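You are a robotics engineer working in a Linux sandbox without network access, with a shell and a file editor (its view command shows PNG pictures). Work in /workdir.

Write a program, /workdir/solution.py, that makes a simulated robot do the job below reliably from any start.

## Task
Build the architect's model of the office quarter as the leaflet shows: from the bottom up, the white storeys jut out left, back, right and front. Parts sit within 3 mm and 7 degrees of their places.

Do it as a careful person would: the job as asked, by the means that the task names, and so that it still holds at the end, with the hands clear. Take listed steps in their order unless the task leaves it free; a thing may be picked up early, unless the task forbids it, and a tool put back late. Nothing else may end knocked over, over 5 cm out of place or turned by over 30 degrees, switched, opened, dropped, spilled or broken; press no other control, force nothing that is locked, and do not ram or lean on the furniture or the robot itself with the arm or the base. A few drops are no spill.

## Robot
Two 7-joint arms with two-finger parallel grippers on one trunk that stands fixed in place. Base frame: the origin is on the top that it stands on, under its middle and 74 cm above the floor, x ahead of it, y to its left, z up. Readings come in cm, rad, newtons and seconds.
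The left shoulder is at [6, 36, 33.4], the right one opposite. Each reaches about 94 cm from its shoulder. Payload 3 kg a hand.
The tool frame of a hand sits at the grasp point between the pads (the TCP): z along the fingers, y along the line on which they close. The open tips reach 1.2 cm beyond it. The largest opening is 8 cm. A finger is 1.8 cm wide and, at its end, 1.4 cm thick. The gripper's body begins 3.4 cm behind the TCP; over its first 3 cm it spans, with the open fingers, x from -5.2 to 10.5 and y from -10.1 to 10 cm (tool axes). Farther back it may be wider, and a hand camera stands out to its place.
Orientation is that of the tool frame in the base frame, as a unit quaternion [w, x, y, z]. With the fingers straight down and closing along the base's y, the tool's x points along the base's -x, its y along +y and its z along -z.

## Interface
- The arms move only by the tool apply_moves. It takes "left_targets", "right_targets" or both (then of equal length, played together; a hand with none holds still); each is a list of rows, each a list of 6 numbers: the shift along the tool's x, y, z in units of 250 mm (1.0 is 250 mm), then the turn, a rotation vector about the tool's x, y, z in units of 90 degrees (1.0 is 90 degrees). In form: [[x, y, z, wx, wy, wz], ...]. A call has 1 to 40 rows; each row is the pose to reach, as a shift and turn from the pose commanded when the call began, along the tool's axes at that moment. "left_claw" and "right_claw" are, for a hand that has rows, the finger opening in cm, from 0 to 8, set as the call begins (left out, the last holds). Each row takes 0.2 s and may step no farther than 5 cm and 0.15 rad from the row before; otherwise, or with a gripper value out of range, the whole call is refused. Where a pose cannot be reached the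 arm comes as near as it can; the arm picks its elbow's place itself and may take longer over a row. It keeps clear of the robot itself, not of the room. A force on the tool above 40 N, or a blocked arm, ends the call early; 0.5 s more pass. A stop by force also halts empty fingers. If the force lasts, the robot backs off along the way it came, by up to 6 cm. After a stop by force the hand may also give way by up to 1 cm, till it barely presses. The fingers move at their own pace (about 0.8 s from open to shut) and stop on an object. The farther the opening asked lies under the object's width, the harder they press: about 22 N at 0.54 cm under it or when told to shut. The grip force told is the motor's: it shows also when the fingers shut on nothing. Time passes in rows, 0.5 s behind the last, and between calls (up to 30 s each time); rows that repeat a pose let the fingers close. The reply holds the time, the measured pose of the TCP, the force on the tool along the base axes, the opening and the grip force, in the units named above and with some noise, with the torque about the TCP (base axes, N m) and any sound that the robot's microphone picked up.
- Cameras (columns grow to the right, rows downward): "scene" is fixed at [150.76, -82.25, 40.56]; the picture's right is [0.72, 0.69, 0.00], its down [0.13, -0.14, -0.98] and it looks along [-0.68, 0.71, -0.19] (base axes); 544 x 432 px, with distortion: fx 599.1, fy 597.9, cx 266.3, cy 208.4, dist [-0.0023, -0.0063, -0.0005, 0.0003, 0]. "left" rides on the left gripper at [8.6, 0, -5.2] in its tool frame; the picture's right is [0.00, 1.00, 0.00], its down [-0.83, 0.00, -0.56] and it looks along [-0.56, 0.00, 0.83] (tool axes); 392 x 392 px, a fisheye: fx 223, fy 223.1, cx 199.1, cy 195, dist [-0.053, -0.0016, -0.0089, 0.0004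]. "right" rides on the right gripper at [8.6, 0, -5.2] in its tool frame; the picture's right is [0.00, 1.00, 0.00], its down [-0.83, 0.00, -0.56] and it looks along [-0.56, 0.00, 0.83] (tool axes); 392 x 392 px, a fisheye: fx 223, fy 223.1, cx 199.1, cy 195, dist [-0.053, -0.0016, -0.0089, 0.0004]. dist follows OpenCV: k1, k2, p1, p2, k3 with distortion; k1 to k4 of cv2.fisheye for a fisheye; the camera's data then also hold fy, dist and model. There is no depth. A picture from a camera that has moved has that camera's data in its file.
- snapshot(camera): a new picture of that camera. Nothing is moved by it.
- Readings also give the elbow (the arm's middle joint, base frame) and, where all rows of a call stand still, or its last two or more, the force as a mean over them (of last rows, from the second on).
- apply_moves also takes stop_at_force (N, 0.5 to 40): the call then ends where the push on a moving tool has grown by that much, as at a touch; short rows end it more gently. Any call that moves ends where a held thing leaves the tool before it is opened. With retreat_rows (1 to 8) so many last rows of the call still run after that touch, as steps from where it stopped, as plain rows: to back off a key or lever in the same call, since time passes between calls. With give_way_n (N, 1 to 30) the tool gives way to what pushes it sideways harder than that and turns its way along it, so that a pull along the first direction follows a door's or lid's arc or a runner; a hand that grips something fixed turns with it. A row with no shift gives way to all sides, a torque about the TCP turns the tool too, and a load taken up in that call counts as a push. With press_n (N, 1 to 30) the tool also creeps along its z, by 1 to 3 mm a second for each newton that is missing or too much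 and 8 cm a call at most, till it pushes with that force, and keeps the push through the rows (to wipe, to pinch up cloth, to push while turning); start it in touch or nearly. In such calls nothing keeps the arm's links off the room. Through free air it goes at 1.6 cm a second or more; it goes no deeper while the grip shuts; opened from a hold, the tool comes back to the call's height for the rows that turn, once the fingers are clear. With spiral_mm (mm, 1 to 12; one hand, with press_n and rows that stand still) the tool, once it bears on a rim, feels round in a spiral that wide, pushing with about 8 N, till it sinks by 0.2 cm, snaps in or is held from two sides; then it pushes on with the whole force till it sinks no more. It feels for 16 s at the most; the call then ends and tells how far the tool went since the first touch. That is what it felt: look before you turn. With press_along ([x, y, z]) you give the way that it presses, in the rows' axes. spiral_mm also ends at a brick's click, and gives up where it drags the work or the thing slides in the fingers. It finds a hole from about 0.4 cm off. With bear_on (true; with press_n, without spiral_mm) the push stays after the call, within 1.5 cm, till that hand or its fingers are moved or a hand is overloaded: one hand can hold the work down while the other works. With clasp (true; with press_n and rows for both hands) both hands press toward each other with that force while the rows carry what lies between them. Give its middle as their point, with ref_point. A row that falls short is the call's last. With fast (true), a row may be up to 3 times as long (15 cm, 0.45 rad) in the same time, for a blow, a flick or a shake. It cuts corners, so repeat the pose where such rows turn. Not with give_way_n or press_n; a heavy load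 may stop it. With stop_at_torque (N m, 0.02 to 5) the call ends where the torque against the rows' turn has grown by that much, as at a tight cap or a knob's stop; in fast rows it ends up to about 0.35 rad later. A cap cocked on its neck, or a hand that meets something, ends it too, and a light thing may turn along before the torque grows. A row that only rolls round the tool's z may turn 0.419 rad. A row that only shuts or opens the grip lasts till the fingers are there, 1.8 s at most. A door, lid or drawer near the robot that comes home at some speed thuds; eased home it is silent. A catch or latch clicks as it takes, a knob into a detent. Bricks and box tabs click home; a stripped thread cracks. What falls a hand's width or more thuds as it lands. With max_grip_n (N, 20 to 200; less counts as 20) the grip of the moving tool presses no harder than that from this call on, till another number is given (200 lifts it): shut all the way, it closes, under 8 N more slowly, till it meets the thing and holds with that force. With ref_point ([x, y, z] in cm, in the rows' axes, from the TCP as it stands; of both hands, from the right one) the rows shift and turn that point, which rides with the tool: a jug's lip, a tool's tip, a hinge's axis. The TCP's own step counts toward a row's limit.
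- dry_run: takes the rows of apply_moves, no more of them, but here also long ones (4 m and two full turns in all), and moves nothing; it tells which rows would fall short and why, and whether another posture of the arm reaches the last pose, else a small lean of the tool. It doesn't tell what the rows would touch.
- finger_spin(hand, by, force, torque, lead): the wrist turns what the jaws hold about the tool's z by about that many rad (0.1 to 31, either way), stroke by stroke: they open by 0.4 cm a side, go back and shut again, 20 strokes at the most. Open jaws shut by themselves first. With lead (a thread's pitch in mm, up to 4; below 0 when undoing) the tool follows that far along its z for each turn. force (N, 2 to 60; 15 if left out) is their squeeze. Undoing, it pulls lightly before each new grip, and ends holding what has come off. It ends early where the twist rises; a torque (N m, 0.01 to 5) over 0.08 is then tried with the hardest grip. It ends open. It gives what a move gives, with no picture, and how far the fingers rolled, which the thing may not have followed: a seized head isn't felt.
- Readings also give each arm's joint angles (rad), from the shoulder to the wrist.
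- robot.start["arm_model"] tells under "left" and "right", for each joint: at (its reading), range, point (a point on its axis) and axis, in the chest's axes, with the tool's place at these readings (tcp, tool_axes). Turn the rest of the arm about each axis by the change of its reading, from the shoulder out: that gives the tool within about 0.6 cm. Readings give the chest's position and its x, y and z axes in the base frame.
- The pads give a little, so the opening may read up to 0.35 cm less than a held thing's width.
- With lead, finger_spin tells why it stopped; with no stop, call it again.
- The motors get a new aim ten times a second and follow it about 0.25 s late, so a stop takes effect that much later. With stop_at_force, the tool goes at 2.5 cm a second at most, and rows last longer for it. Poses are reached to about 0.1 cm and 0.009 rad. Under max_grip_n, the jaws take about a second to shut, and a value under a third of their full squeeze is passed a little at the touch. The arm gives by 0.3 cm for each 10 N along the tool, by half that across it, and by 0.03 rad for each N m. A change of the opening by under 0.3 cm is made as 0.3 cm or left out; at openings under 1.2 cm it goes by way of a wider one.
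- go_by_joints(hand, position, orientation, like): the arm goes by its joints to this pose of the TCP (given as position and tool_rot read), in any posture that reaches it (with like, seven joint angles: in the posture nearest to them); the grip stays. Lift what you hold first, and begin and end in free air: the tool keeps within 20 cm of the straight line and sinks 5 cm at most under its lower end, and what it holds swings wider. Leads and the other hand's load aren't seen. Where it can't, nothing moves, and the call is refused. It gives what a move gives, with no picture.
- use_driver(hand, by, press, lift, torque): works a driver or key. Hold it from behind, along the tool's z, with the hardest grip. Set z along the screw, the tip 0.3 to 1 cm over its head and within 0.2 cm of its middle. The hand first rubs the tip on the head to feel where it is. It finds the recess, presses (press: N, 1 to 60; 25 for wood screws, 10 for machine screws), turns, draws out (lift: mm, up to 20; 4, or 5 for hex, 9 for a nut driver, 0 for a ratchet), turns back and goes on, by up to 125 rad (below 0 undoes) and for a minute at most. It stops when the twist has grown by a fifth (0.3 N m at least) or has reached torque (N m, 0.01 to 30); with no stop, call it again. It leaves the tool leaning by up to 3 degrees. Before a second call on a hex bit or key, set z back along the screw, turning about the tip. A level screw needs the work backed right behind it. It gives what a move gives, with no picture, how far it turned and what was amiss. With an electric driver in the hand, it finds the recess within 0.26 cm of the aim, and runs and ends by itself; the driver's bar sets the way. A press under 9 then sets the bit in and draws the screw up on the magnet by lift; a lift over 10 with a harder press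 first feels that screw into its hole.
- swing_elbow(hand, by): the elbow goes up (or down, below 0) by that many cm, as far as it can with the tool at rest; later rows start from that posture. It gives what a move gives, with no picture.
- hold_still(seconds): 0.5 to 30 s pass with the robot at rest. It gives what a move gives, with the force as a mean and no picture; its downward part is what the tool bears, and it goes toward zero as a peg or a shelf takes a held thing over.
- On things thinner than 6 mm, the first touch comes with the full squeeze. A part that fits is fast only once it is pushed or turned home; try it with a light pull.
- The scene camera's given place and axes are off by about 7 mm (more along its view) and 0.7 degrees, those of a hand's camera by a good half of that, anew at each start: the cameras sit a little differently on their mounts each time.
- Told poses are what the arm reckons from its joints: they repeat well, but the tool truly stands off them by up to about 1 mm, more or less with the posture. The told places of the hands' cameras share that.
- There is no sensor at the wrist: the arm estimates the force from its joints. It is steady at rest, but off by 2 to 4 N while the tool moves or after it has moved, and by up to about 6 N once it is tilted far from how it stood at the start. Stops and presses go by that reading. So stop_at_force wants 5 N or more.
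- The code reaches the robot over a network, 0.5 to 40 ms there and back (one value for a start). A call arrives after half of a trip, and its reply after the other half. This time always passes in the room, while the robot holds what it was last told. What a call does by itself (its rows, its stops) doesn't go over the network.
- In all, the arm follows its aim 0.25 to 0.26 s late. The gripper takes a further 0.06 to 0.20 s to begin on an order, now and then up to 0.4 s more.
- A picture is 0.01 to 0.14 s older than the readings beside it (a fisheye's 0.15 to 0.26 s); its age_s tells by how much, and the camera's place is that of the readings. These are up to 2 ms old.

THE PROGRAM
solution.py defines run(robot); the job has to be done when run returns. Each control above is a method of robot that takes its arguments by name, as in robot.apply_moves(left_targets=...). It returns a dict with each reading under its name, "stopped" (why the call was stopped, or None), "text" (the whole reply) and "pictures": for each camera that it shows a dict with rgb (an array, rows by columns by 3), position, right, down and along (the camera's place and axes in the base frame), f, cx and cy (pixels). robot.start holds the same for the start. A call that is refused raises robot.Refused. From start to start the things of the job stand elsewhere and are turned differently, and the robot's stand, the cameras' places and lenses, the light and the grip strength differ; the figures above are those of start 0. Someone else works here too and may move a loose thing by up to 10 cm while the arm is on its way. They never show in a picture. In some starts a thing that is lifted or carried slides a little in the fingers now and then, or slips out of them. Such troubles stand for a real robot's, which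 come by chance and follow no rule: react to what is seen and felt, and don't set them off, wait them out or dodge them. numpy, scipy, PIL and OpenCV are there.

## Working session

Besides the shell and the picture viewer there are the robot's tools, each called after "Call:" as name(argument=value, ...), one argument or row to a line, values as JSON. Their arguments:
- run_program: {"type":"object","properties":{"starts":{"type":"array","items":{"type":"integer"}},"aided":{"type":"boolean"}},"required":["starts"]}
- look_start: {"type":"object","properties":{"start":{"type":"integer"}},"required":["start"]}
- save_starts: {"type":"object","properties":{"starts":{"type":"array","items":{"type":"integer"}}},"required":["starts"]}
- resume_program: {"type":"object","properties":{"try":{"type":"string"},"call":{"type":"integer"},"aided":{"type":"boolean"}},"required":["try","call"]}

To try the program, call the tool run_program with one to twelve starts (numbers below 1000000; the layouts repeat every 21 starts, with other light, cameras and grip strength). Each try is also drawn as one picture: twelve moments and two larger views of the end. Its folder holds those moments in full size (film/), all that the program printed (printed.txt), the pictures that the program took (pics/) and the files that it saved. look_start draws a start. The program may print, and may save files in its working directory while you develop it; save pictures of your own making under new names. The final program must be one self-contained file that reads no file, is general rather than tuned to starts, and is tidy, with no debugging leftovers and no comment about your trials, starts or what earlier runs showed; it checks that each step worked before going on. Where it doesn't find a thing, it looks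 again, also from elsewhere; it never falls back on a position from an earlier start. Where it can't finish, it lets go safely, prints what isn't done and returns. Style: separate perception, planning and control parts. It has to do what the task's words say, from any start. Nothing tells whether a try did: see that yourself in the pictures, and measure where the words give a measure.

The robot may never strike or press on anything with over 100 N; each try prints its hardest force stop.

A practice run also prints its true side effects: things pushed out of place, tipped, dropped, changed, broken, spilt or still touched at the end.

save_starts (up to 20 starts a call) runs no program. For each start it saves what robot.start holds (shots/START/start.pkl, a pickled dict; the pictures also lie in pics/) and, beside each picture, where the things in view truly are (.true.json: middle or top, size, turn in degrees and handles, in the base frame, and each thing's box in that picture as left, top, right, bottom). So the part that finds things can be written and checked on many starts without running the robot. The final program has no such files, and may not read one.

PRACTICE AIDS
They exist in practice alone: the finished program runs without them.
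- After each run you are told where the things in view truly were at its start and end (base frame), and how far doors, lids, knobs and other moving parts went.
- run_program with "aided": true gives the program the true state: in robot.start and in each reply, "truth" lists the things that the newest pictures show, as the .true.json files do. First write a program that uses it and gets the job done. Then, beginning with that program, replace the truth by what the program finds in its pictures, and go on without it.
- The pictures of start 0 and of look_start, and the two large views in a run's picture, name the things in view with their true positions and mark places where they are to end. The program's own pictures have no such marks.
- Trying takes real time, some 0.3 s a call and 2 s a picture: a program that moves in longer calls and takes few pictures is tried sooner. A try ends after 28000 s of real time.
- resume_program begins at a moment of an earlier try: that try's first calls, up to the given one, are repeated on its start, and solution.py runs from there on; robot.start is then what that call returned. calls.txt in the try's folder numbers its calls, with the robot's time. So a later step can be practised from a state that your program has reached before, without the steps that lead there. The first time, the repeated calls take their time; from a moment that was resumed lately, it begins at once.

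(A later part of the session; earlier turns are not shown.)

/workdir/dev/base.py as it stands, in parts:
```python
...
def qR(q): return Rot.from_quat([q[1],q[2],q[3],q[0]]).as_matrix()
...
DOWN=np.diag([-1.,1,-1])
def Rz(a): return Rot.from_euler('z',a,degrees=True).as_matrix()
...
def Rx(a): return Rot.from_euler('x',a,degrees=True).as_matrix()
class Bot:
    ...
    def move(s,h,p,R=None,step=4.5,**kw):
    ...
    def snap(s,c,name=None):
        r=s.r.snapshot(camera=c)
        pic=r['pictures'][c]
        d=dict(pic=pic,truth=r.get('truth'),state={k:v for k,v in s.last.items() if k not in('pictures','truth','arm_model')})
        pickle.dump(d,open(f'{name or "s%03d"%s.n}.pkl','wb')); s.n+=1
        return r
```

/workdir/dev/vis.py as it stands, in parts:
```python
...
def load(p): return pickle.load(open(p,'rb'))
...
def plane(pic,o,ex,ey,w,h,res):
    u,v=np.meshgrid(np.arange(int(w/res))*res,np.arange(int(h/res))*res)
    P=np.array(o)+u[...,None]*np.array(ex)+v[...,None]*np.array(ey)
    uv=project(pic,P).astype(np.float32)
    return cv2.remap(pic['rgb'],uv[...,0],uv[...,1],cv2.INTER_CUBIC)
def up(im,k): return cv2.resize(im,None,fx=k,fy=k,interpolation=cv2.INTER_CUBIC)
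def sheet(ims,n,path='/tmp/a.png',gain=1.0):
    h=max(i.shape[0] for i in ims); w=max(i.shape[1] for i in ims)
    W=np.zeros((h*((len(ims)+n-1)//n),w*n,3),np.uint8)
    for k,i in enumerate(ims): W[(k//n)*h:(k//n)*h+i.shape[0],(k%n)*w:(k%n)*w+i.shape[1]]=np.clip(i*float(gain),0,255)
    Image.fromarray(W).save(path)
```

View /tmp/a.png

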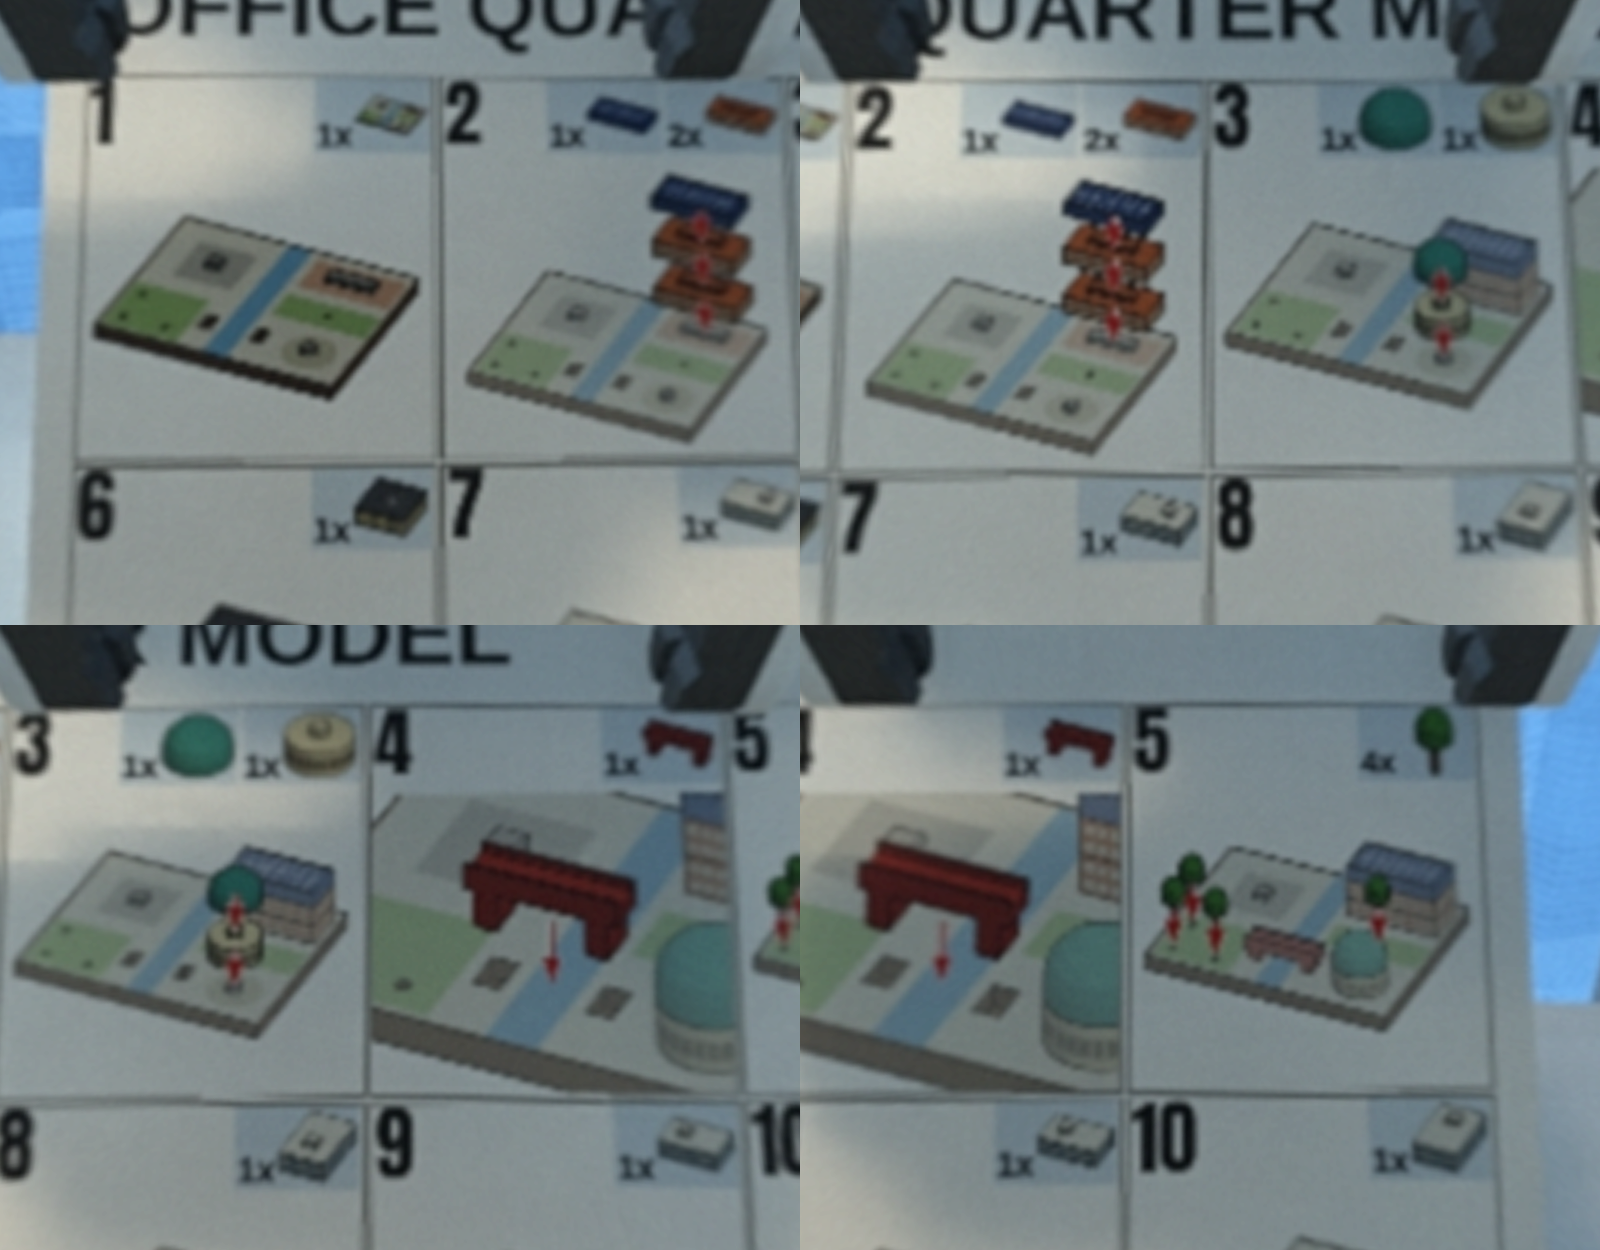

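View /tmp/b.png

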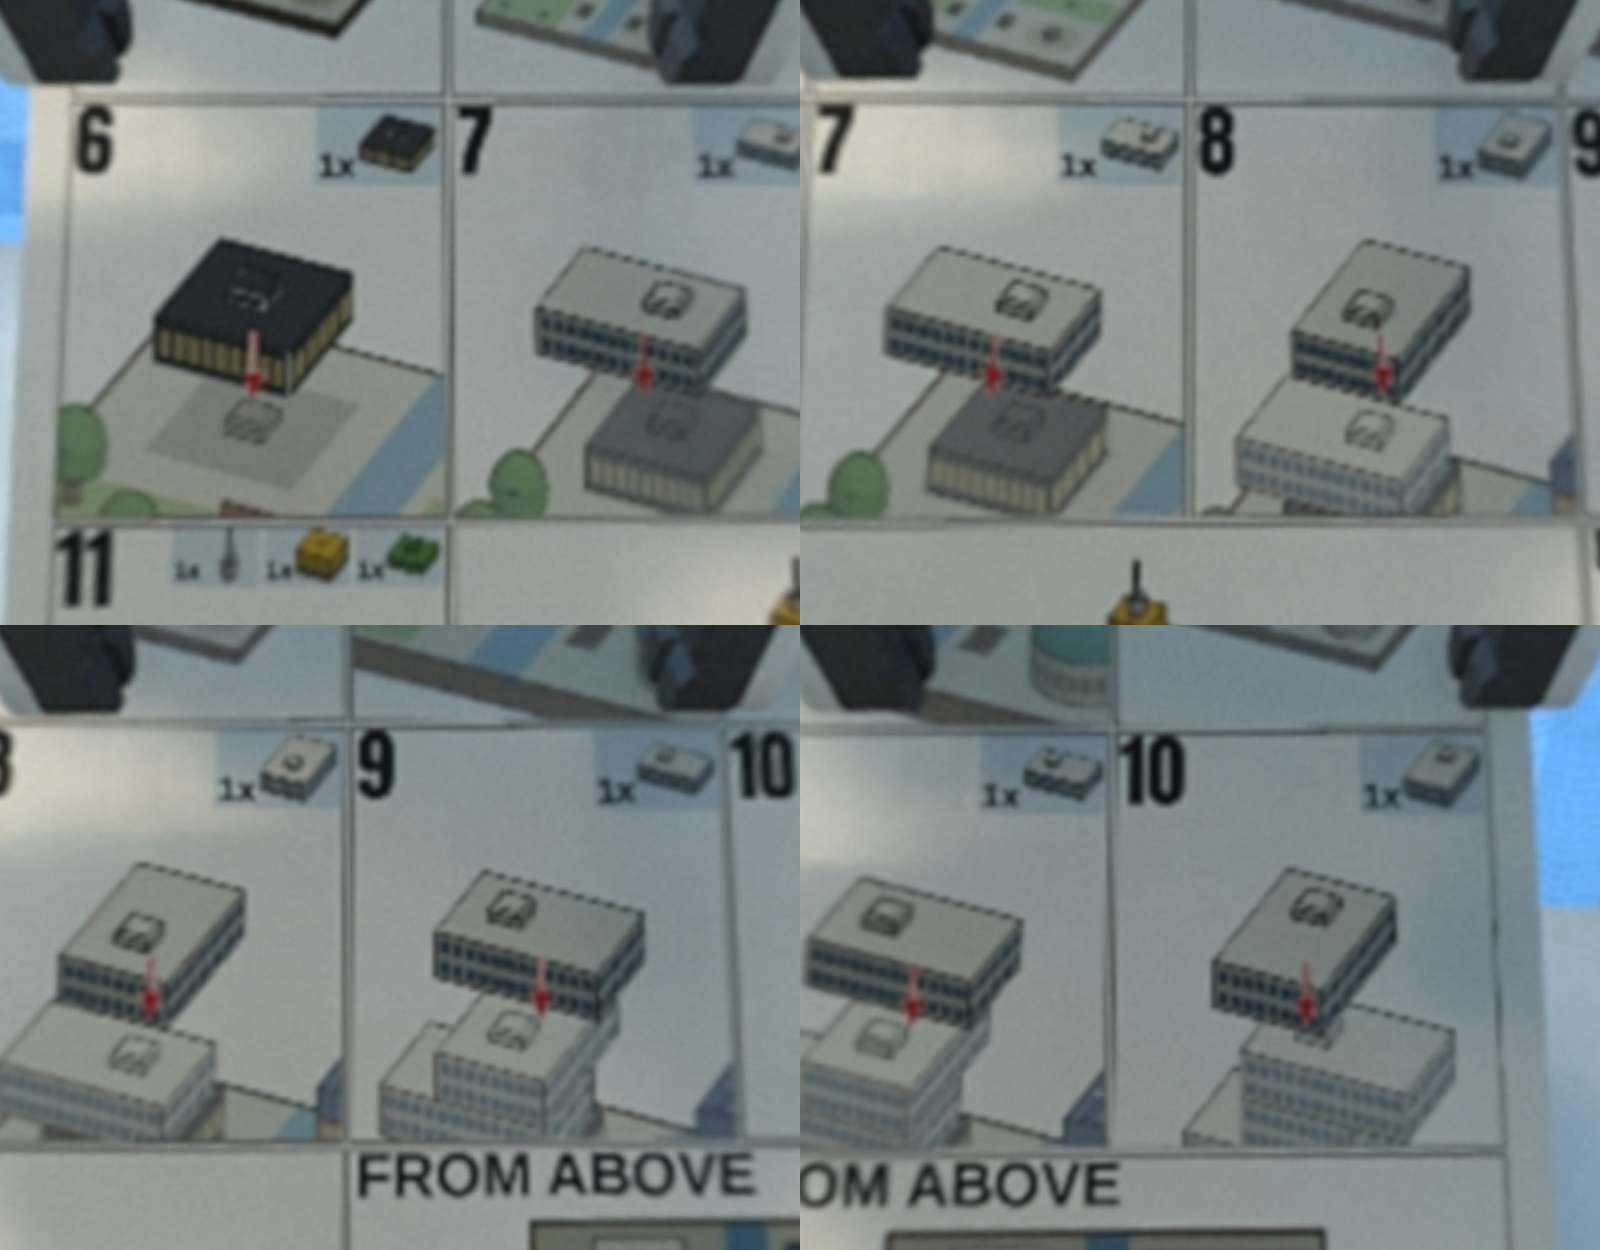

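View /tmp/c.png

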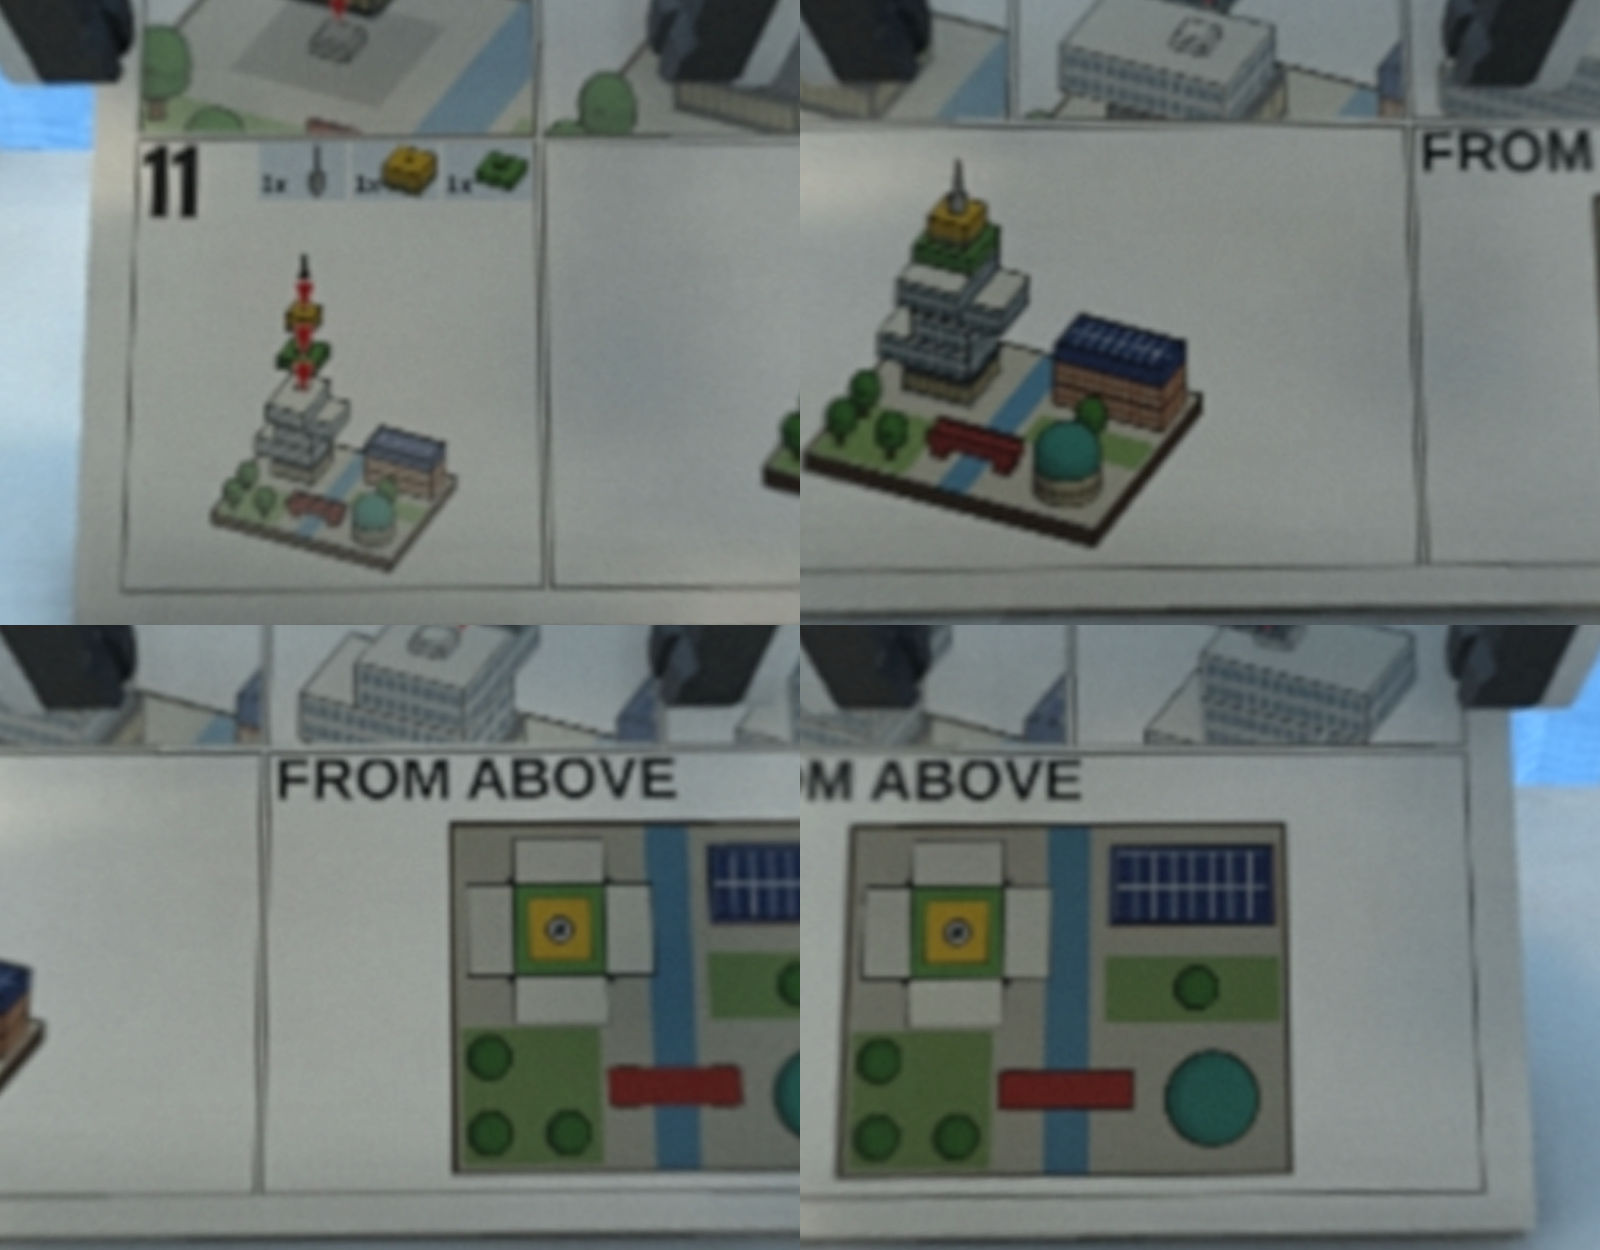

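```bash
cd /workdir
cat dev/base.py > solution.py; cat >> solution.py <<'EOF'
def lookR(cam,target,upish):
    a=np.array(target,float)-cam; a/=np.linalg.norm(a)
    r=np.cross(upish,a); r/=np.linalg.norm(r); d=np.cross(a,r)
    C=np.array([[0,1,0],[-.8264,0,-.5631],[-.5631,0,.8264]]).T
    return np.c_[r,d,a]@C.T
def run(robot):
    b=Bot(robot)
    # right hand as the subject, left camera looks at it horizontally
    b.move('left',[50,38,32])
    b.move('right',[56,-6,25],DOWN)
    cam=np.array([56.,19,29]); R=lookR(cam,[56,-6,29],[0,0,1])
    b.move('left',[52,30,32],Rz(-90)@DOWN)
    r=b.move('left',cam-R@[8.6,0,-5.2],R); print(r['left_position'],cam-R@[8.6,0,-5.2],r['left_joint angles'])
    b.snap('left')
    for yaw,op in ((0,2),(45,2),(90,2),(90,8),(90,0),(-45,8),(-90,4)):
        r=b.move('right',[56,-6,25],Rz(yaw)@DOWN,right_claw=op); robot.hold_still(seconds=1); b.last=robot.hold_still(seconds=.5)
        print(r['stopped'],r['right_joint angles'],b.last['right_opening'])
        b.snap('left'); b.snap('right')
    for yaw,op in ((90,3),(0,3)):
        r=b.move('right',[56,3,28],Rz(yaw)@DOWN,right_claw=op); b.last=robot.hold_still(seconds=1)
        print(r['stopped'],r['right_position'],r['left_position'])
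        b.snap('left')
EOF
```

```text
(no output)
```

Call:
run_program(
  starts=[19],
)

```text
start 19: the program ran to its end; ended at 50 s after 46 calls; force stops 1, the hardest at 47 N; side effects: none; picture: runs/006_start19/film.png
truly, at the start (base frame, cm): site plinth middle [49.0, 12.8, 2.2], turned 90.0 degrees; lobby block middle [68.0, -4.9, 2.4], turned 155.0 degrees; jutting storey middle [65.5, -18.4, 2.5], turned 90.0 degrees; jutting storey middle [57.5, -18.5, 2.5], turned -90.0 degrees; jutting storey middle [57.0, -7.1, 2.5], turned 90.0 degrees; jutting storey middle [49.2, -18.4, 2.5], turned 93.0 degrees; roof garden middle [48.7, -7.2, 2.1], turned 82.0 degrees; tower top middle [36.1, -3.6, 1.7], turned 175.0 degrees; spire middle [68.3, 11.5, 3.7], turned -86.0 degrees; wing floor middle [67.8, 39.5, 2.3], turned -59.0 degrees; wing floor middle [54.8, 47.5, 2.3], turned 104.0 degrees; solar roof middle [47.4, 50.9, 1.5], turned -79.0 degrees; round hall middle [70.2, 27.0, 2.2], turned -131.0 degrees; dome middle [56.5, 32.3, 2.4], turned 90.0 degrees; footbridge middle [38.0, 40.3, 2.2], turned -165.0 degrees; model tree middle [69.2, 3.4, 2.0], turned -69.0 degrees
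truly, at the end (base frame, cm): site plinth middle [49.0, 12.8, 2.2], turned 90.0 degrees; lobby block middle [68.0, -4.9, 2.4], turned 155.0 degrees; jutting storey middle [65.5, -18.4, 2.5], turned 90.0 degrees; jutting storey middle [57.5, -18.5, 2.5], turned -90.0 degrees; jutting storey middle [57.0, -7.1, 2.5], turned 90.0 degrees; jutting storey middle [49.2, -18.4, 2.5], turned 93.0 degrees; roof garden middle [48.7, -7.2, 2.1], turned 82.0 degrees; tower top middle [36.1, -3.6, 1.7], turned 175.0 degrees; spire middle [68.3, 11.5, 3.7], turned -86.0 degrees; wing floor middle [67.8, 39.5, 2.3], turned -59.0 degrees; wing floor middle [54.8, 47.5, 2.3], turned 104.0 degrees; solar roof middle [47.4, 50.9, 1.5], turned -79.0 degrees; round hall middle [70.2, 27.0, 2.2], turned -131.0 degrees; dome middle [56.5, 32.3, 2.4], turned 90.0 degrees; footbridge middle [38.0, 40.3, 2.2], turned -165.0 degrees; model tree middle [69.2, 3.4, 2.0], turned -69.0 degrees
[56.03, 9.94, 33.23] [56.       9.86006 33.17892] [0.431, -0.002, -0.173, 2.229, 1.197, 1.037, -2.04]
None [0.3, 0.199, 0.25, 2.04, -0.061, 0.908, 0.585] 2.0
None [0.234, 0.201, 0.318, 2.042, -0.077, 0.911, -0.194] 2.0
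None [0.168, 0.213, 0.389, 2.035, -0.105, 0.918, -0.963] 2.0
None [0.166, 0.204, 0.389, 2.044, -0.101, 0.906, -0.962] 8.0
None [0.166, 0.211, 0.389, 2.035, -0.096, 0.918, -0.96] 0.0
None [0.372, 0.195, 0.175, 2.042, -0.044, 0.904, 1.361] 7.98
None [0.75, 0.195, -0.218, 2.042, 0.056, 0.909, 2.073] 3.98
None [55.99, 2.99, 27.93] [56.04, 9.85, 33.25]
stopped in row 10 (right hand): the force on the tool passed its limit at 47 N (the readings are from after the stop) (hand on the other arm); the commanded pose is now the measured one [55.1, 2.84, 27.97] [57.37, 11.48, 33.37]
```

```bash
cd /workdir; python3 -c "
import sys; sys.path.insert(0,'dev')
from vis import *
from base import *
ims=[]
def toolplane(k,ax,off=0):
    d=load('runs/006_start19/s%03d.pkl'%k); st=d['state']; p=np.array(st['right_position']); R=qR(st['right_tool_rot'])
    res=0.03
    im=plane(d['pic'],p-R[:,ax]*13-R[:,2]*18+off*R[:,1-ax],R[:,ax],R[:,2],26,21,res)
    im=np.clip(im*1.2,0,255).astype(np.uint8)
    for i in range(-12,13,2):
        x=int((i+13)/res); cv2.line(im,(x,0),(x,im.shape[0]),(255,0,0) if i else (255,255,0),1); cv2.putText(im,str(i),(x+2,12),0,.4,(255,255,0))
    for i in range(-16,3,2):
        y=int((i+18)/res); cv2.line(im,(0,y),(im.shape[1],y),(255,0,0) if i else (255,255,0),1); cv2.putText(im,str(i),(2,y-2),0,.4,(255,255,0))
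    return im
sheet([toolplane(1,0),toolplane(5,1),toolplane(7,1),toolplane(13,1)],2)
sheet([up(load('runs/006_start19/s%03d.pkl'%k)['pic']['rgb'],1.6) for k in (1,3,11,2,8,10)],3,'/tmp/b.png')
"
```

```text
(no output)
```

View /tmp/a.png

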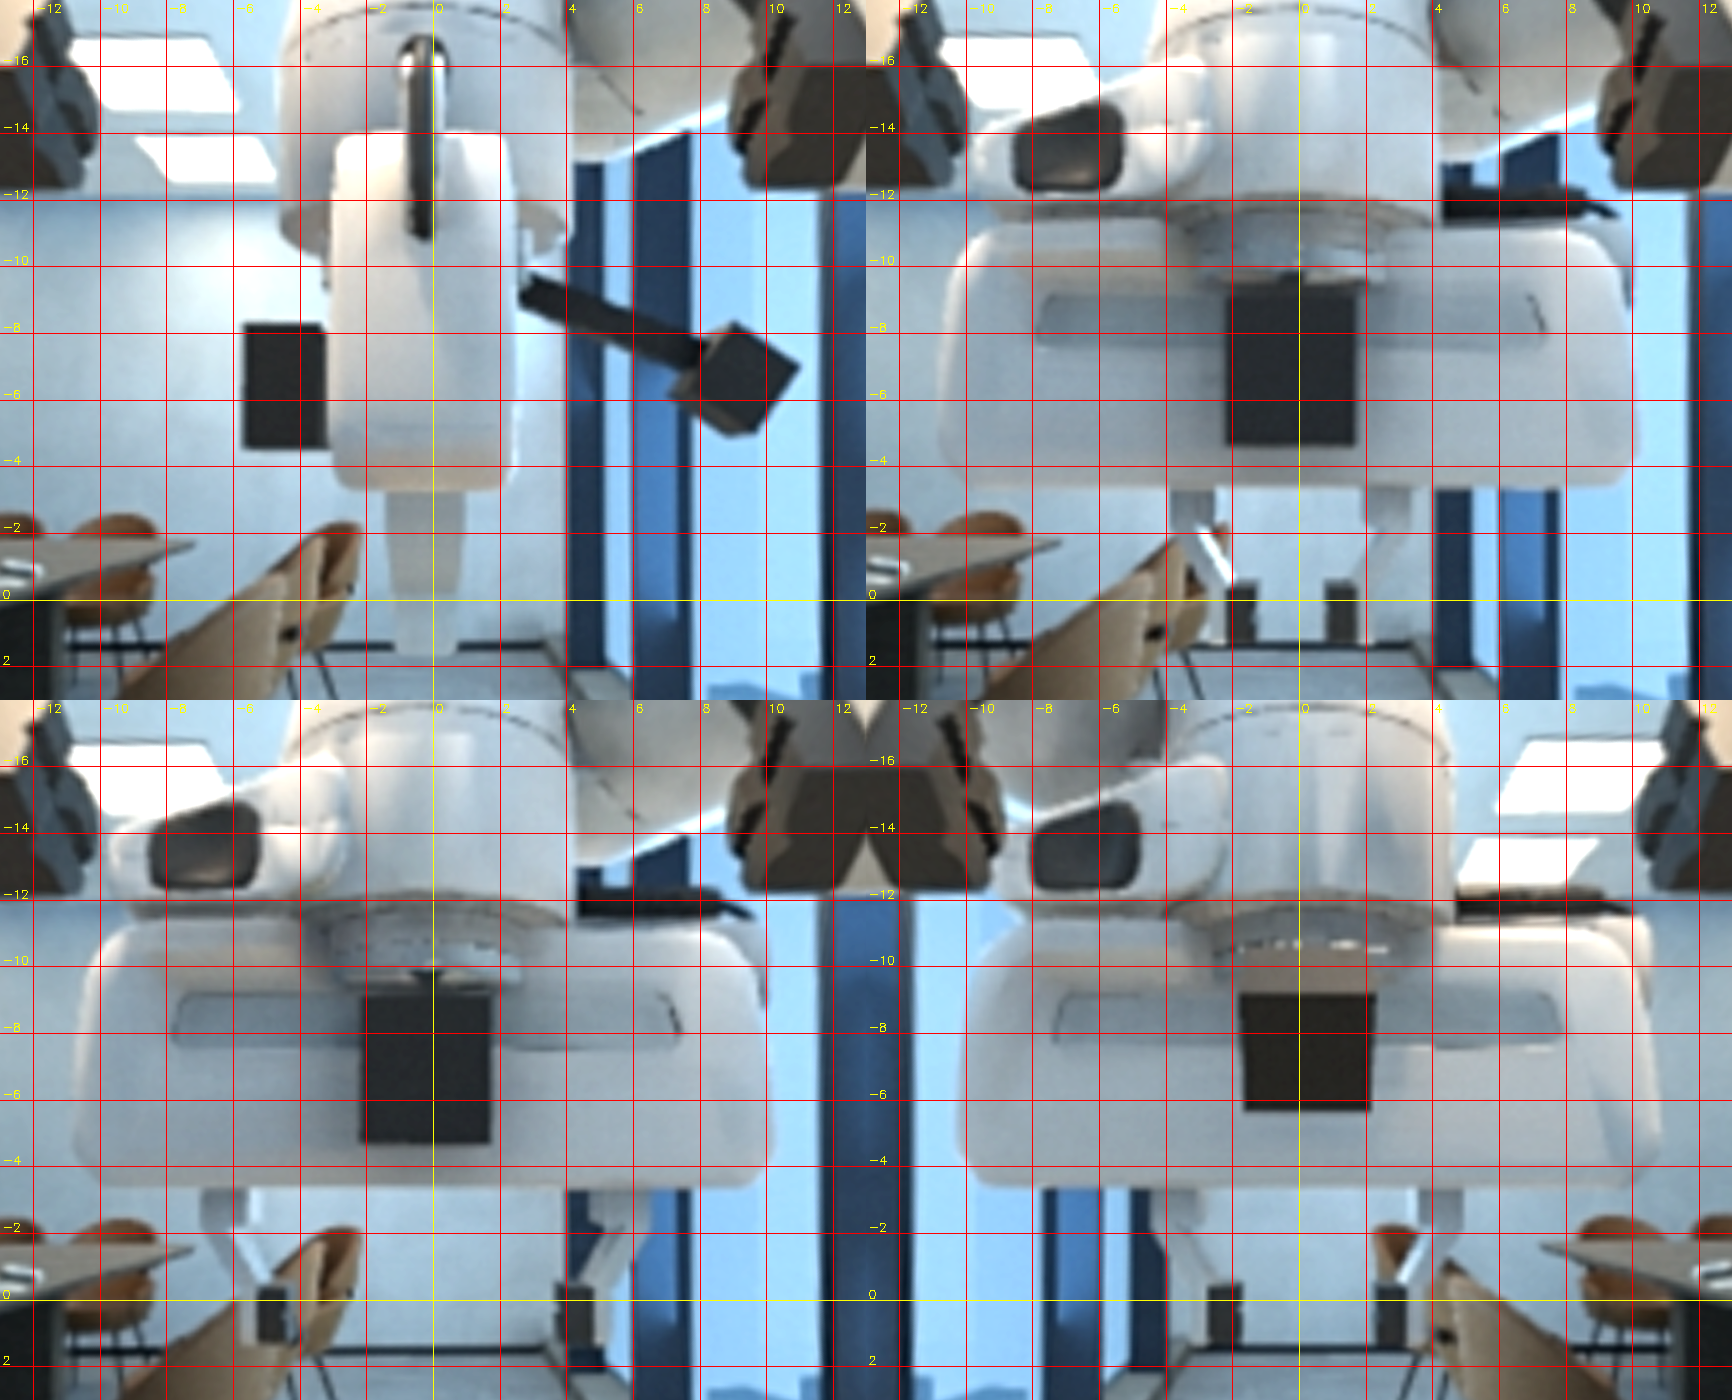

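View /tmp/b.png

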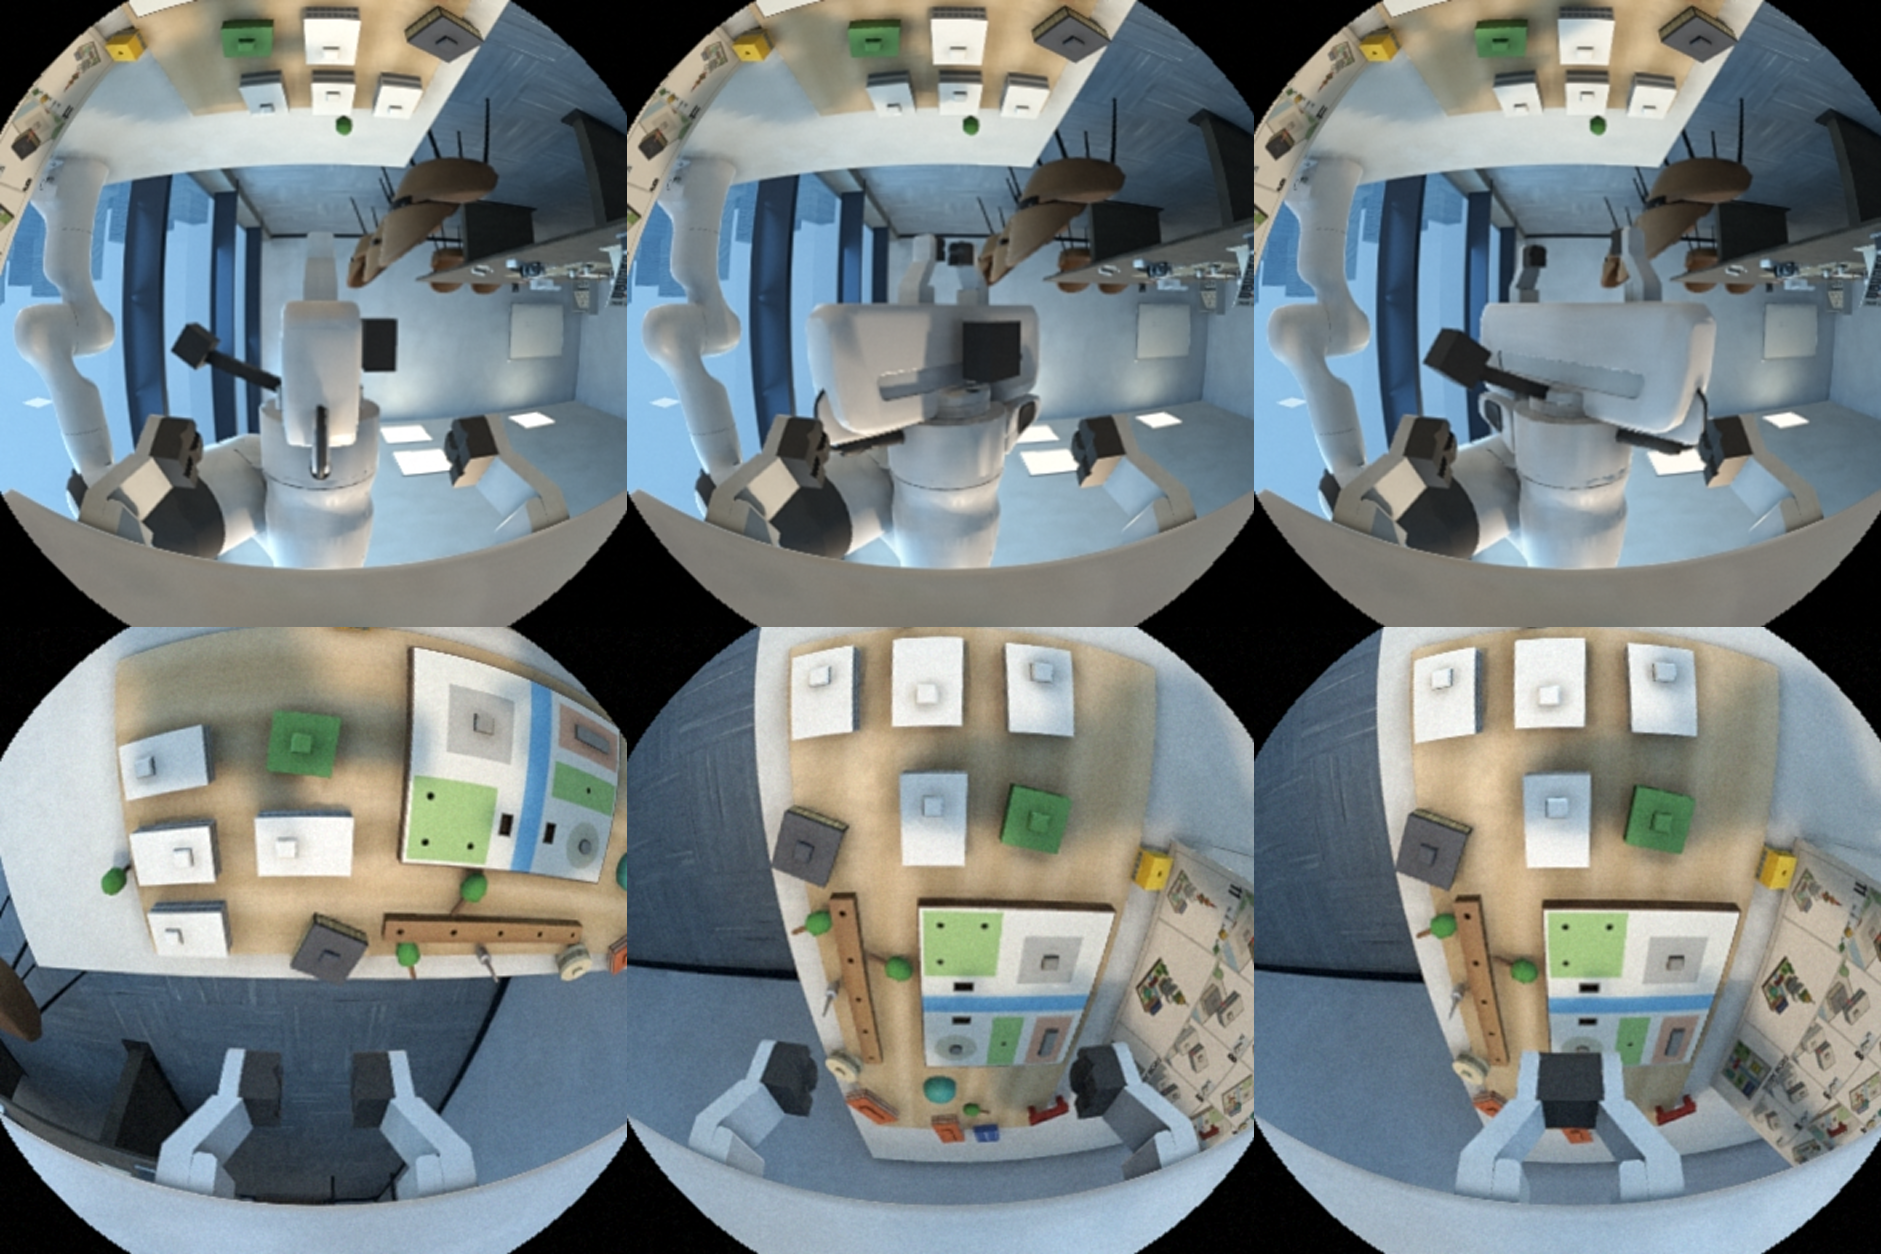

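```bash
cd /workdir
cat >> dev/base.py <<'EOF'
def lookR(cam,target,upish):
    a=np.array(target,float)-cam; a/=np.linalg.norm(a)
    r=np.cross(upish,a); r/=np.linalg.norm(r); d=np.cross(a,r)
    C=np.array([[0,1,0],[-.8264,0,-.5631],[-.5631,0,.8264]]).T
    return np.c_[r,d,a]@C.T
EOF
cat dev/base.py > solution.py; cat >> solution.py <<'EOF'
def run(robot):
    b=Bot(robot)
    T=robot.start['truth']
    def get(n,i=0): return [t for t in T if t['name']==n][i]
    for h,o,s,items in (('right','left',1,[('lobby block',0,5.6,2.5),('jutting storey',2,5,2.6),('roof garden',0,5,2.4),('tower top',0,3.4,2.6),('spire',0,1.4,3.6),('model tree',0,2.3,3.8)]),
                        ('left','right',-1,[('footbridge',0,2,3.6),('solar roof',0,4.4,2.3),('wing floor',1,4.4,2.4),('round hall',0,5,2.4),('dome',0,5,2.3)])):
        b.move(h,[56,-s*25,30],Rz(s*60)@DOWN)
        b.move(o,[56,s*30,32],Rz(-s*90)@DOWN)
        cam=np.array([56.,s*13,25]); Ro=lookR(cam,[56,0,25],[0,0,1]); po=cam-Ro@[8.6,0,-5.2]
        for name,i,w,z in items:
            t=get(name,i); yaw=t['yaw']
            if name in('round hall','dome','spire','model tree'): yaw=90
            if name=='roof garden': yaw-=90
            if name=='round hall' or name=='dome': yaw=30
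            yaw=(yaw*s+70)%180-70; yaw*=s
            if name=='footbridge': yaw=-78
            p=np.array(t['centre'][:2]+[z]); R=Rz(yaw)@DOWN
            b.move(o,[56,s*34,32],Ro)
            b.move(h,[p[0]+3,p[1],20],R,**{h+'_claw':min(8,w+1.4)})
            b.move(h,p+[0,0,6],R); b.snap(h,name+'_above')
            b.move(h,p,R,step=1.5,stop_at_force=10); b.snap(h,name+'_open')
            r=b.last=robot.apply_moves(**{h+'_targets':[[0]*6]*3,h+'_claw':max(0,w-1)})
            b.move(h,p+[0,0,6],R); b.snap(h,name+'_held')
            print(name,r['stopped'],r[h+'_opening'],r[h+'_grasp_force'],b.last[h+'_opening'],b.last[h+'_grasp_force'])
            b.move(h,[p[0]+4,p[1],20],R)
            b.move(h,[56,-s*6,25.5],Rz(s*90)@DOWN)
            b.move(o,po,Ro)
            for k,th in enumerate((0,45,80)):
                b.move(h,[56,-s*(3.5 if th==0 else 1),25.5 if th==0 else 24],Rx(s*th)@Rz(s*90)@DOWN); b.last=robot.hold_still(seconds=.5); b.snap(o,name+'_%d'%th)
            b.move(o,[56,s*34,32],Ro)
            b.move(h,[p[0]+4,p[1],20],R); b.move(h,p+[0,0,3],R); b.move(h,p+[0,0,.05],R,step=1,stop_at_force=6)
            b.last=robot.apply_moves(**{h+'_targets':[[0]*6]*3,h+'_claw':min(8,w+1.4)})
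            b.move(h,p+[0,0,8],R); b.move(h,[p[0]+4,p[1],20],R)
        b.move(o,[56,s*30,32],Rz(-s*90)@DOWN)
EOF
```

```text
(no output)
```

Call:
run_program(
  starts=[39],
  aided=true,
)

```text
start 39: the program ran to its end; ended at 412 s after 314 calls; force stops 0; side effects: none; picture: runs/007_start39/film.png
truly, at the start (base frame, cm): site plinth middle [49.0, 12.8, 2.2], turned 90.0 degrees; lobby block middle [68.0, -6.2, 2.4], turned 141.0 degrees; jutting storey middle [67.3, -19.9, 2.5], turned -174.0 degrees; jutting storey middle [57.5, -18.5, 2.5], turned -90.0 degrees; jutting storey middle [57.0, -7.1, 2.5], turned 90.0 degrees; jutting storey middle [49.2, -18.4, 2.5], turned 93.0 degrees; roof garden middle [48.7, -7.2, 2.1], turned 82.0 degrees; tower top middle [40.3, -21.2, 2.1], turned -77.0 degrees; spire middle [69.4, 10.7, 3.7], turned -131.0 degrees; wing floor middle [69.4, 49.6, 2.2], turned -122.0 degrees; wing floor middle [57.3, 43.3, 2.3], turned 86.0 degrees; solar roof middle [49.4, 41.4, 1.7], turned 116.0 degrees; round hall middle [65.0, 32.3, 2.4], turned 90.0 degrees; dome middle [49.3, 30.0, 2.4], turned -50.0 degrees; footbridge middle [41.6, 40.0, 2.6], turned -78.0 degrees; model tree middle [70.5, 6.6, 2.5], turned 174.0 degrees
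truly, at the end (base frame, cm): site plinth middle [49.0, 12.8, 2.2], turned 90.0 degrees; lobby block middle [67.9, -6.3, 2.4], turned 141.0 degrees; jutting storey middle [67.3, -19.9, 2.5], turned -174.0 degrees; jutting storey middle [57.5, -18.5, 2.5], turned -90.0 degrees; jutting storey middle [57.0, -7.1, 2.5], turned 90.0 degrees; jutting storey middle [49.2, -18.4, 2.5], turned 93.0 degrees; roof garden middle [48.8, -7.2, 2.1], turned 82.0 degrees; tower top middle [40.4, -21.1, 2.1], turned -77.0 degrees; spire middle [69.4, 10.8, 3.7], turned -131.0 degrees; wing floor middle [69.4, 49.6, 2.2], turned -122.0 degrees; wing floor middle [57.3, 43.2, 2.3], turned 86.0 degrees; solar roof middle [49.4, 41.4, 1.7], turned 116.0 degrees; round hall middle [65.0, 32.4, 2.4], turned 91.0 degrees; dome middle [49.3, 30.0, 2.4], turned -45.0 degrees; footbridge middle [41.6, 40.0, 2.6], turned -78.0 degrees; model tree middle [70.4, 6.6, 2.5], turned 174.0 degrees
lobby block None 5.59 30.8 4.61 0.0
jutting storey None 4.99 31.2 4.99 31.2
roof garden None 4.94 29.2 4.94 29.6
tower top None 3.41 30.2 3.41 30.1
spire None 1.3 27.5 1.3 27.3
model tree None 2.18 27.8 2.18 27.9
footbridge None 1.99 30.9 1.99 30.7
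solar roof None 4.34 29.8 4.34 29.7
wing floor None 4.37 27.8 4.37 27.9
round hall None 4.99 31.3 4.99 30.7
dome None 4.82 25.9 4.82 25.8
```

```bash
cd /workdir; python3 -c "
import sys; sys.path.insert(0,'dev')
from vis import *
N=['jutting storey','roof garden','tower top','spire','model tree','footbridge','solar roof','wing floor','round hall','dome']
def g(n,k): return load(f'runs/007_start39/{n}_{k}.pkl')['pic']['rgb']
for path,NN in (('/tmp/a.png',N[:5]),('/tmp/b.png',N[5:])):
    ims=[]
    for n in NN:
        ims+=[up(g(n,k)[110:270,110:290][::-1,::-1],2.2) for k in (0,45,80)]+[up(g(n,'held')[190:350,110:290],2.2)]
    sheet(ims,4,path,1.3)
"
```

```text
(no output)
```

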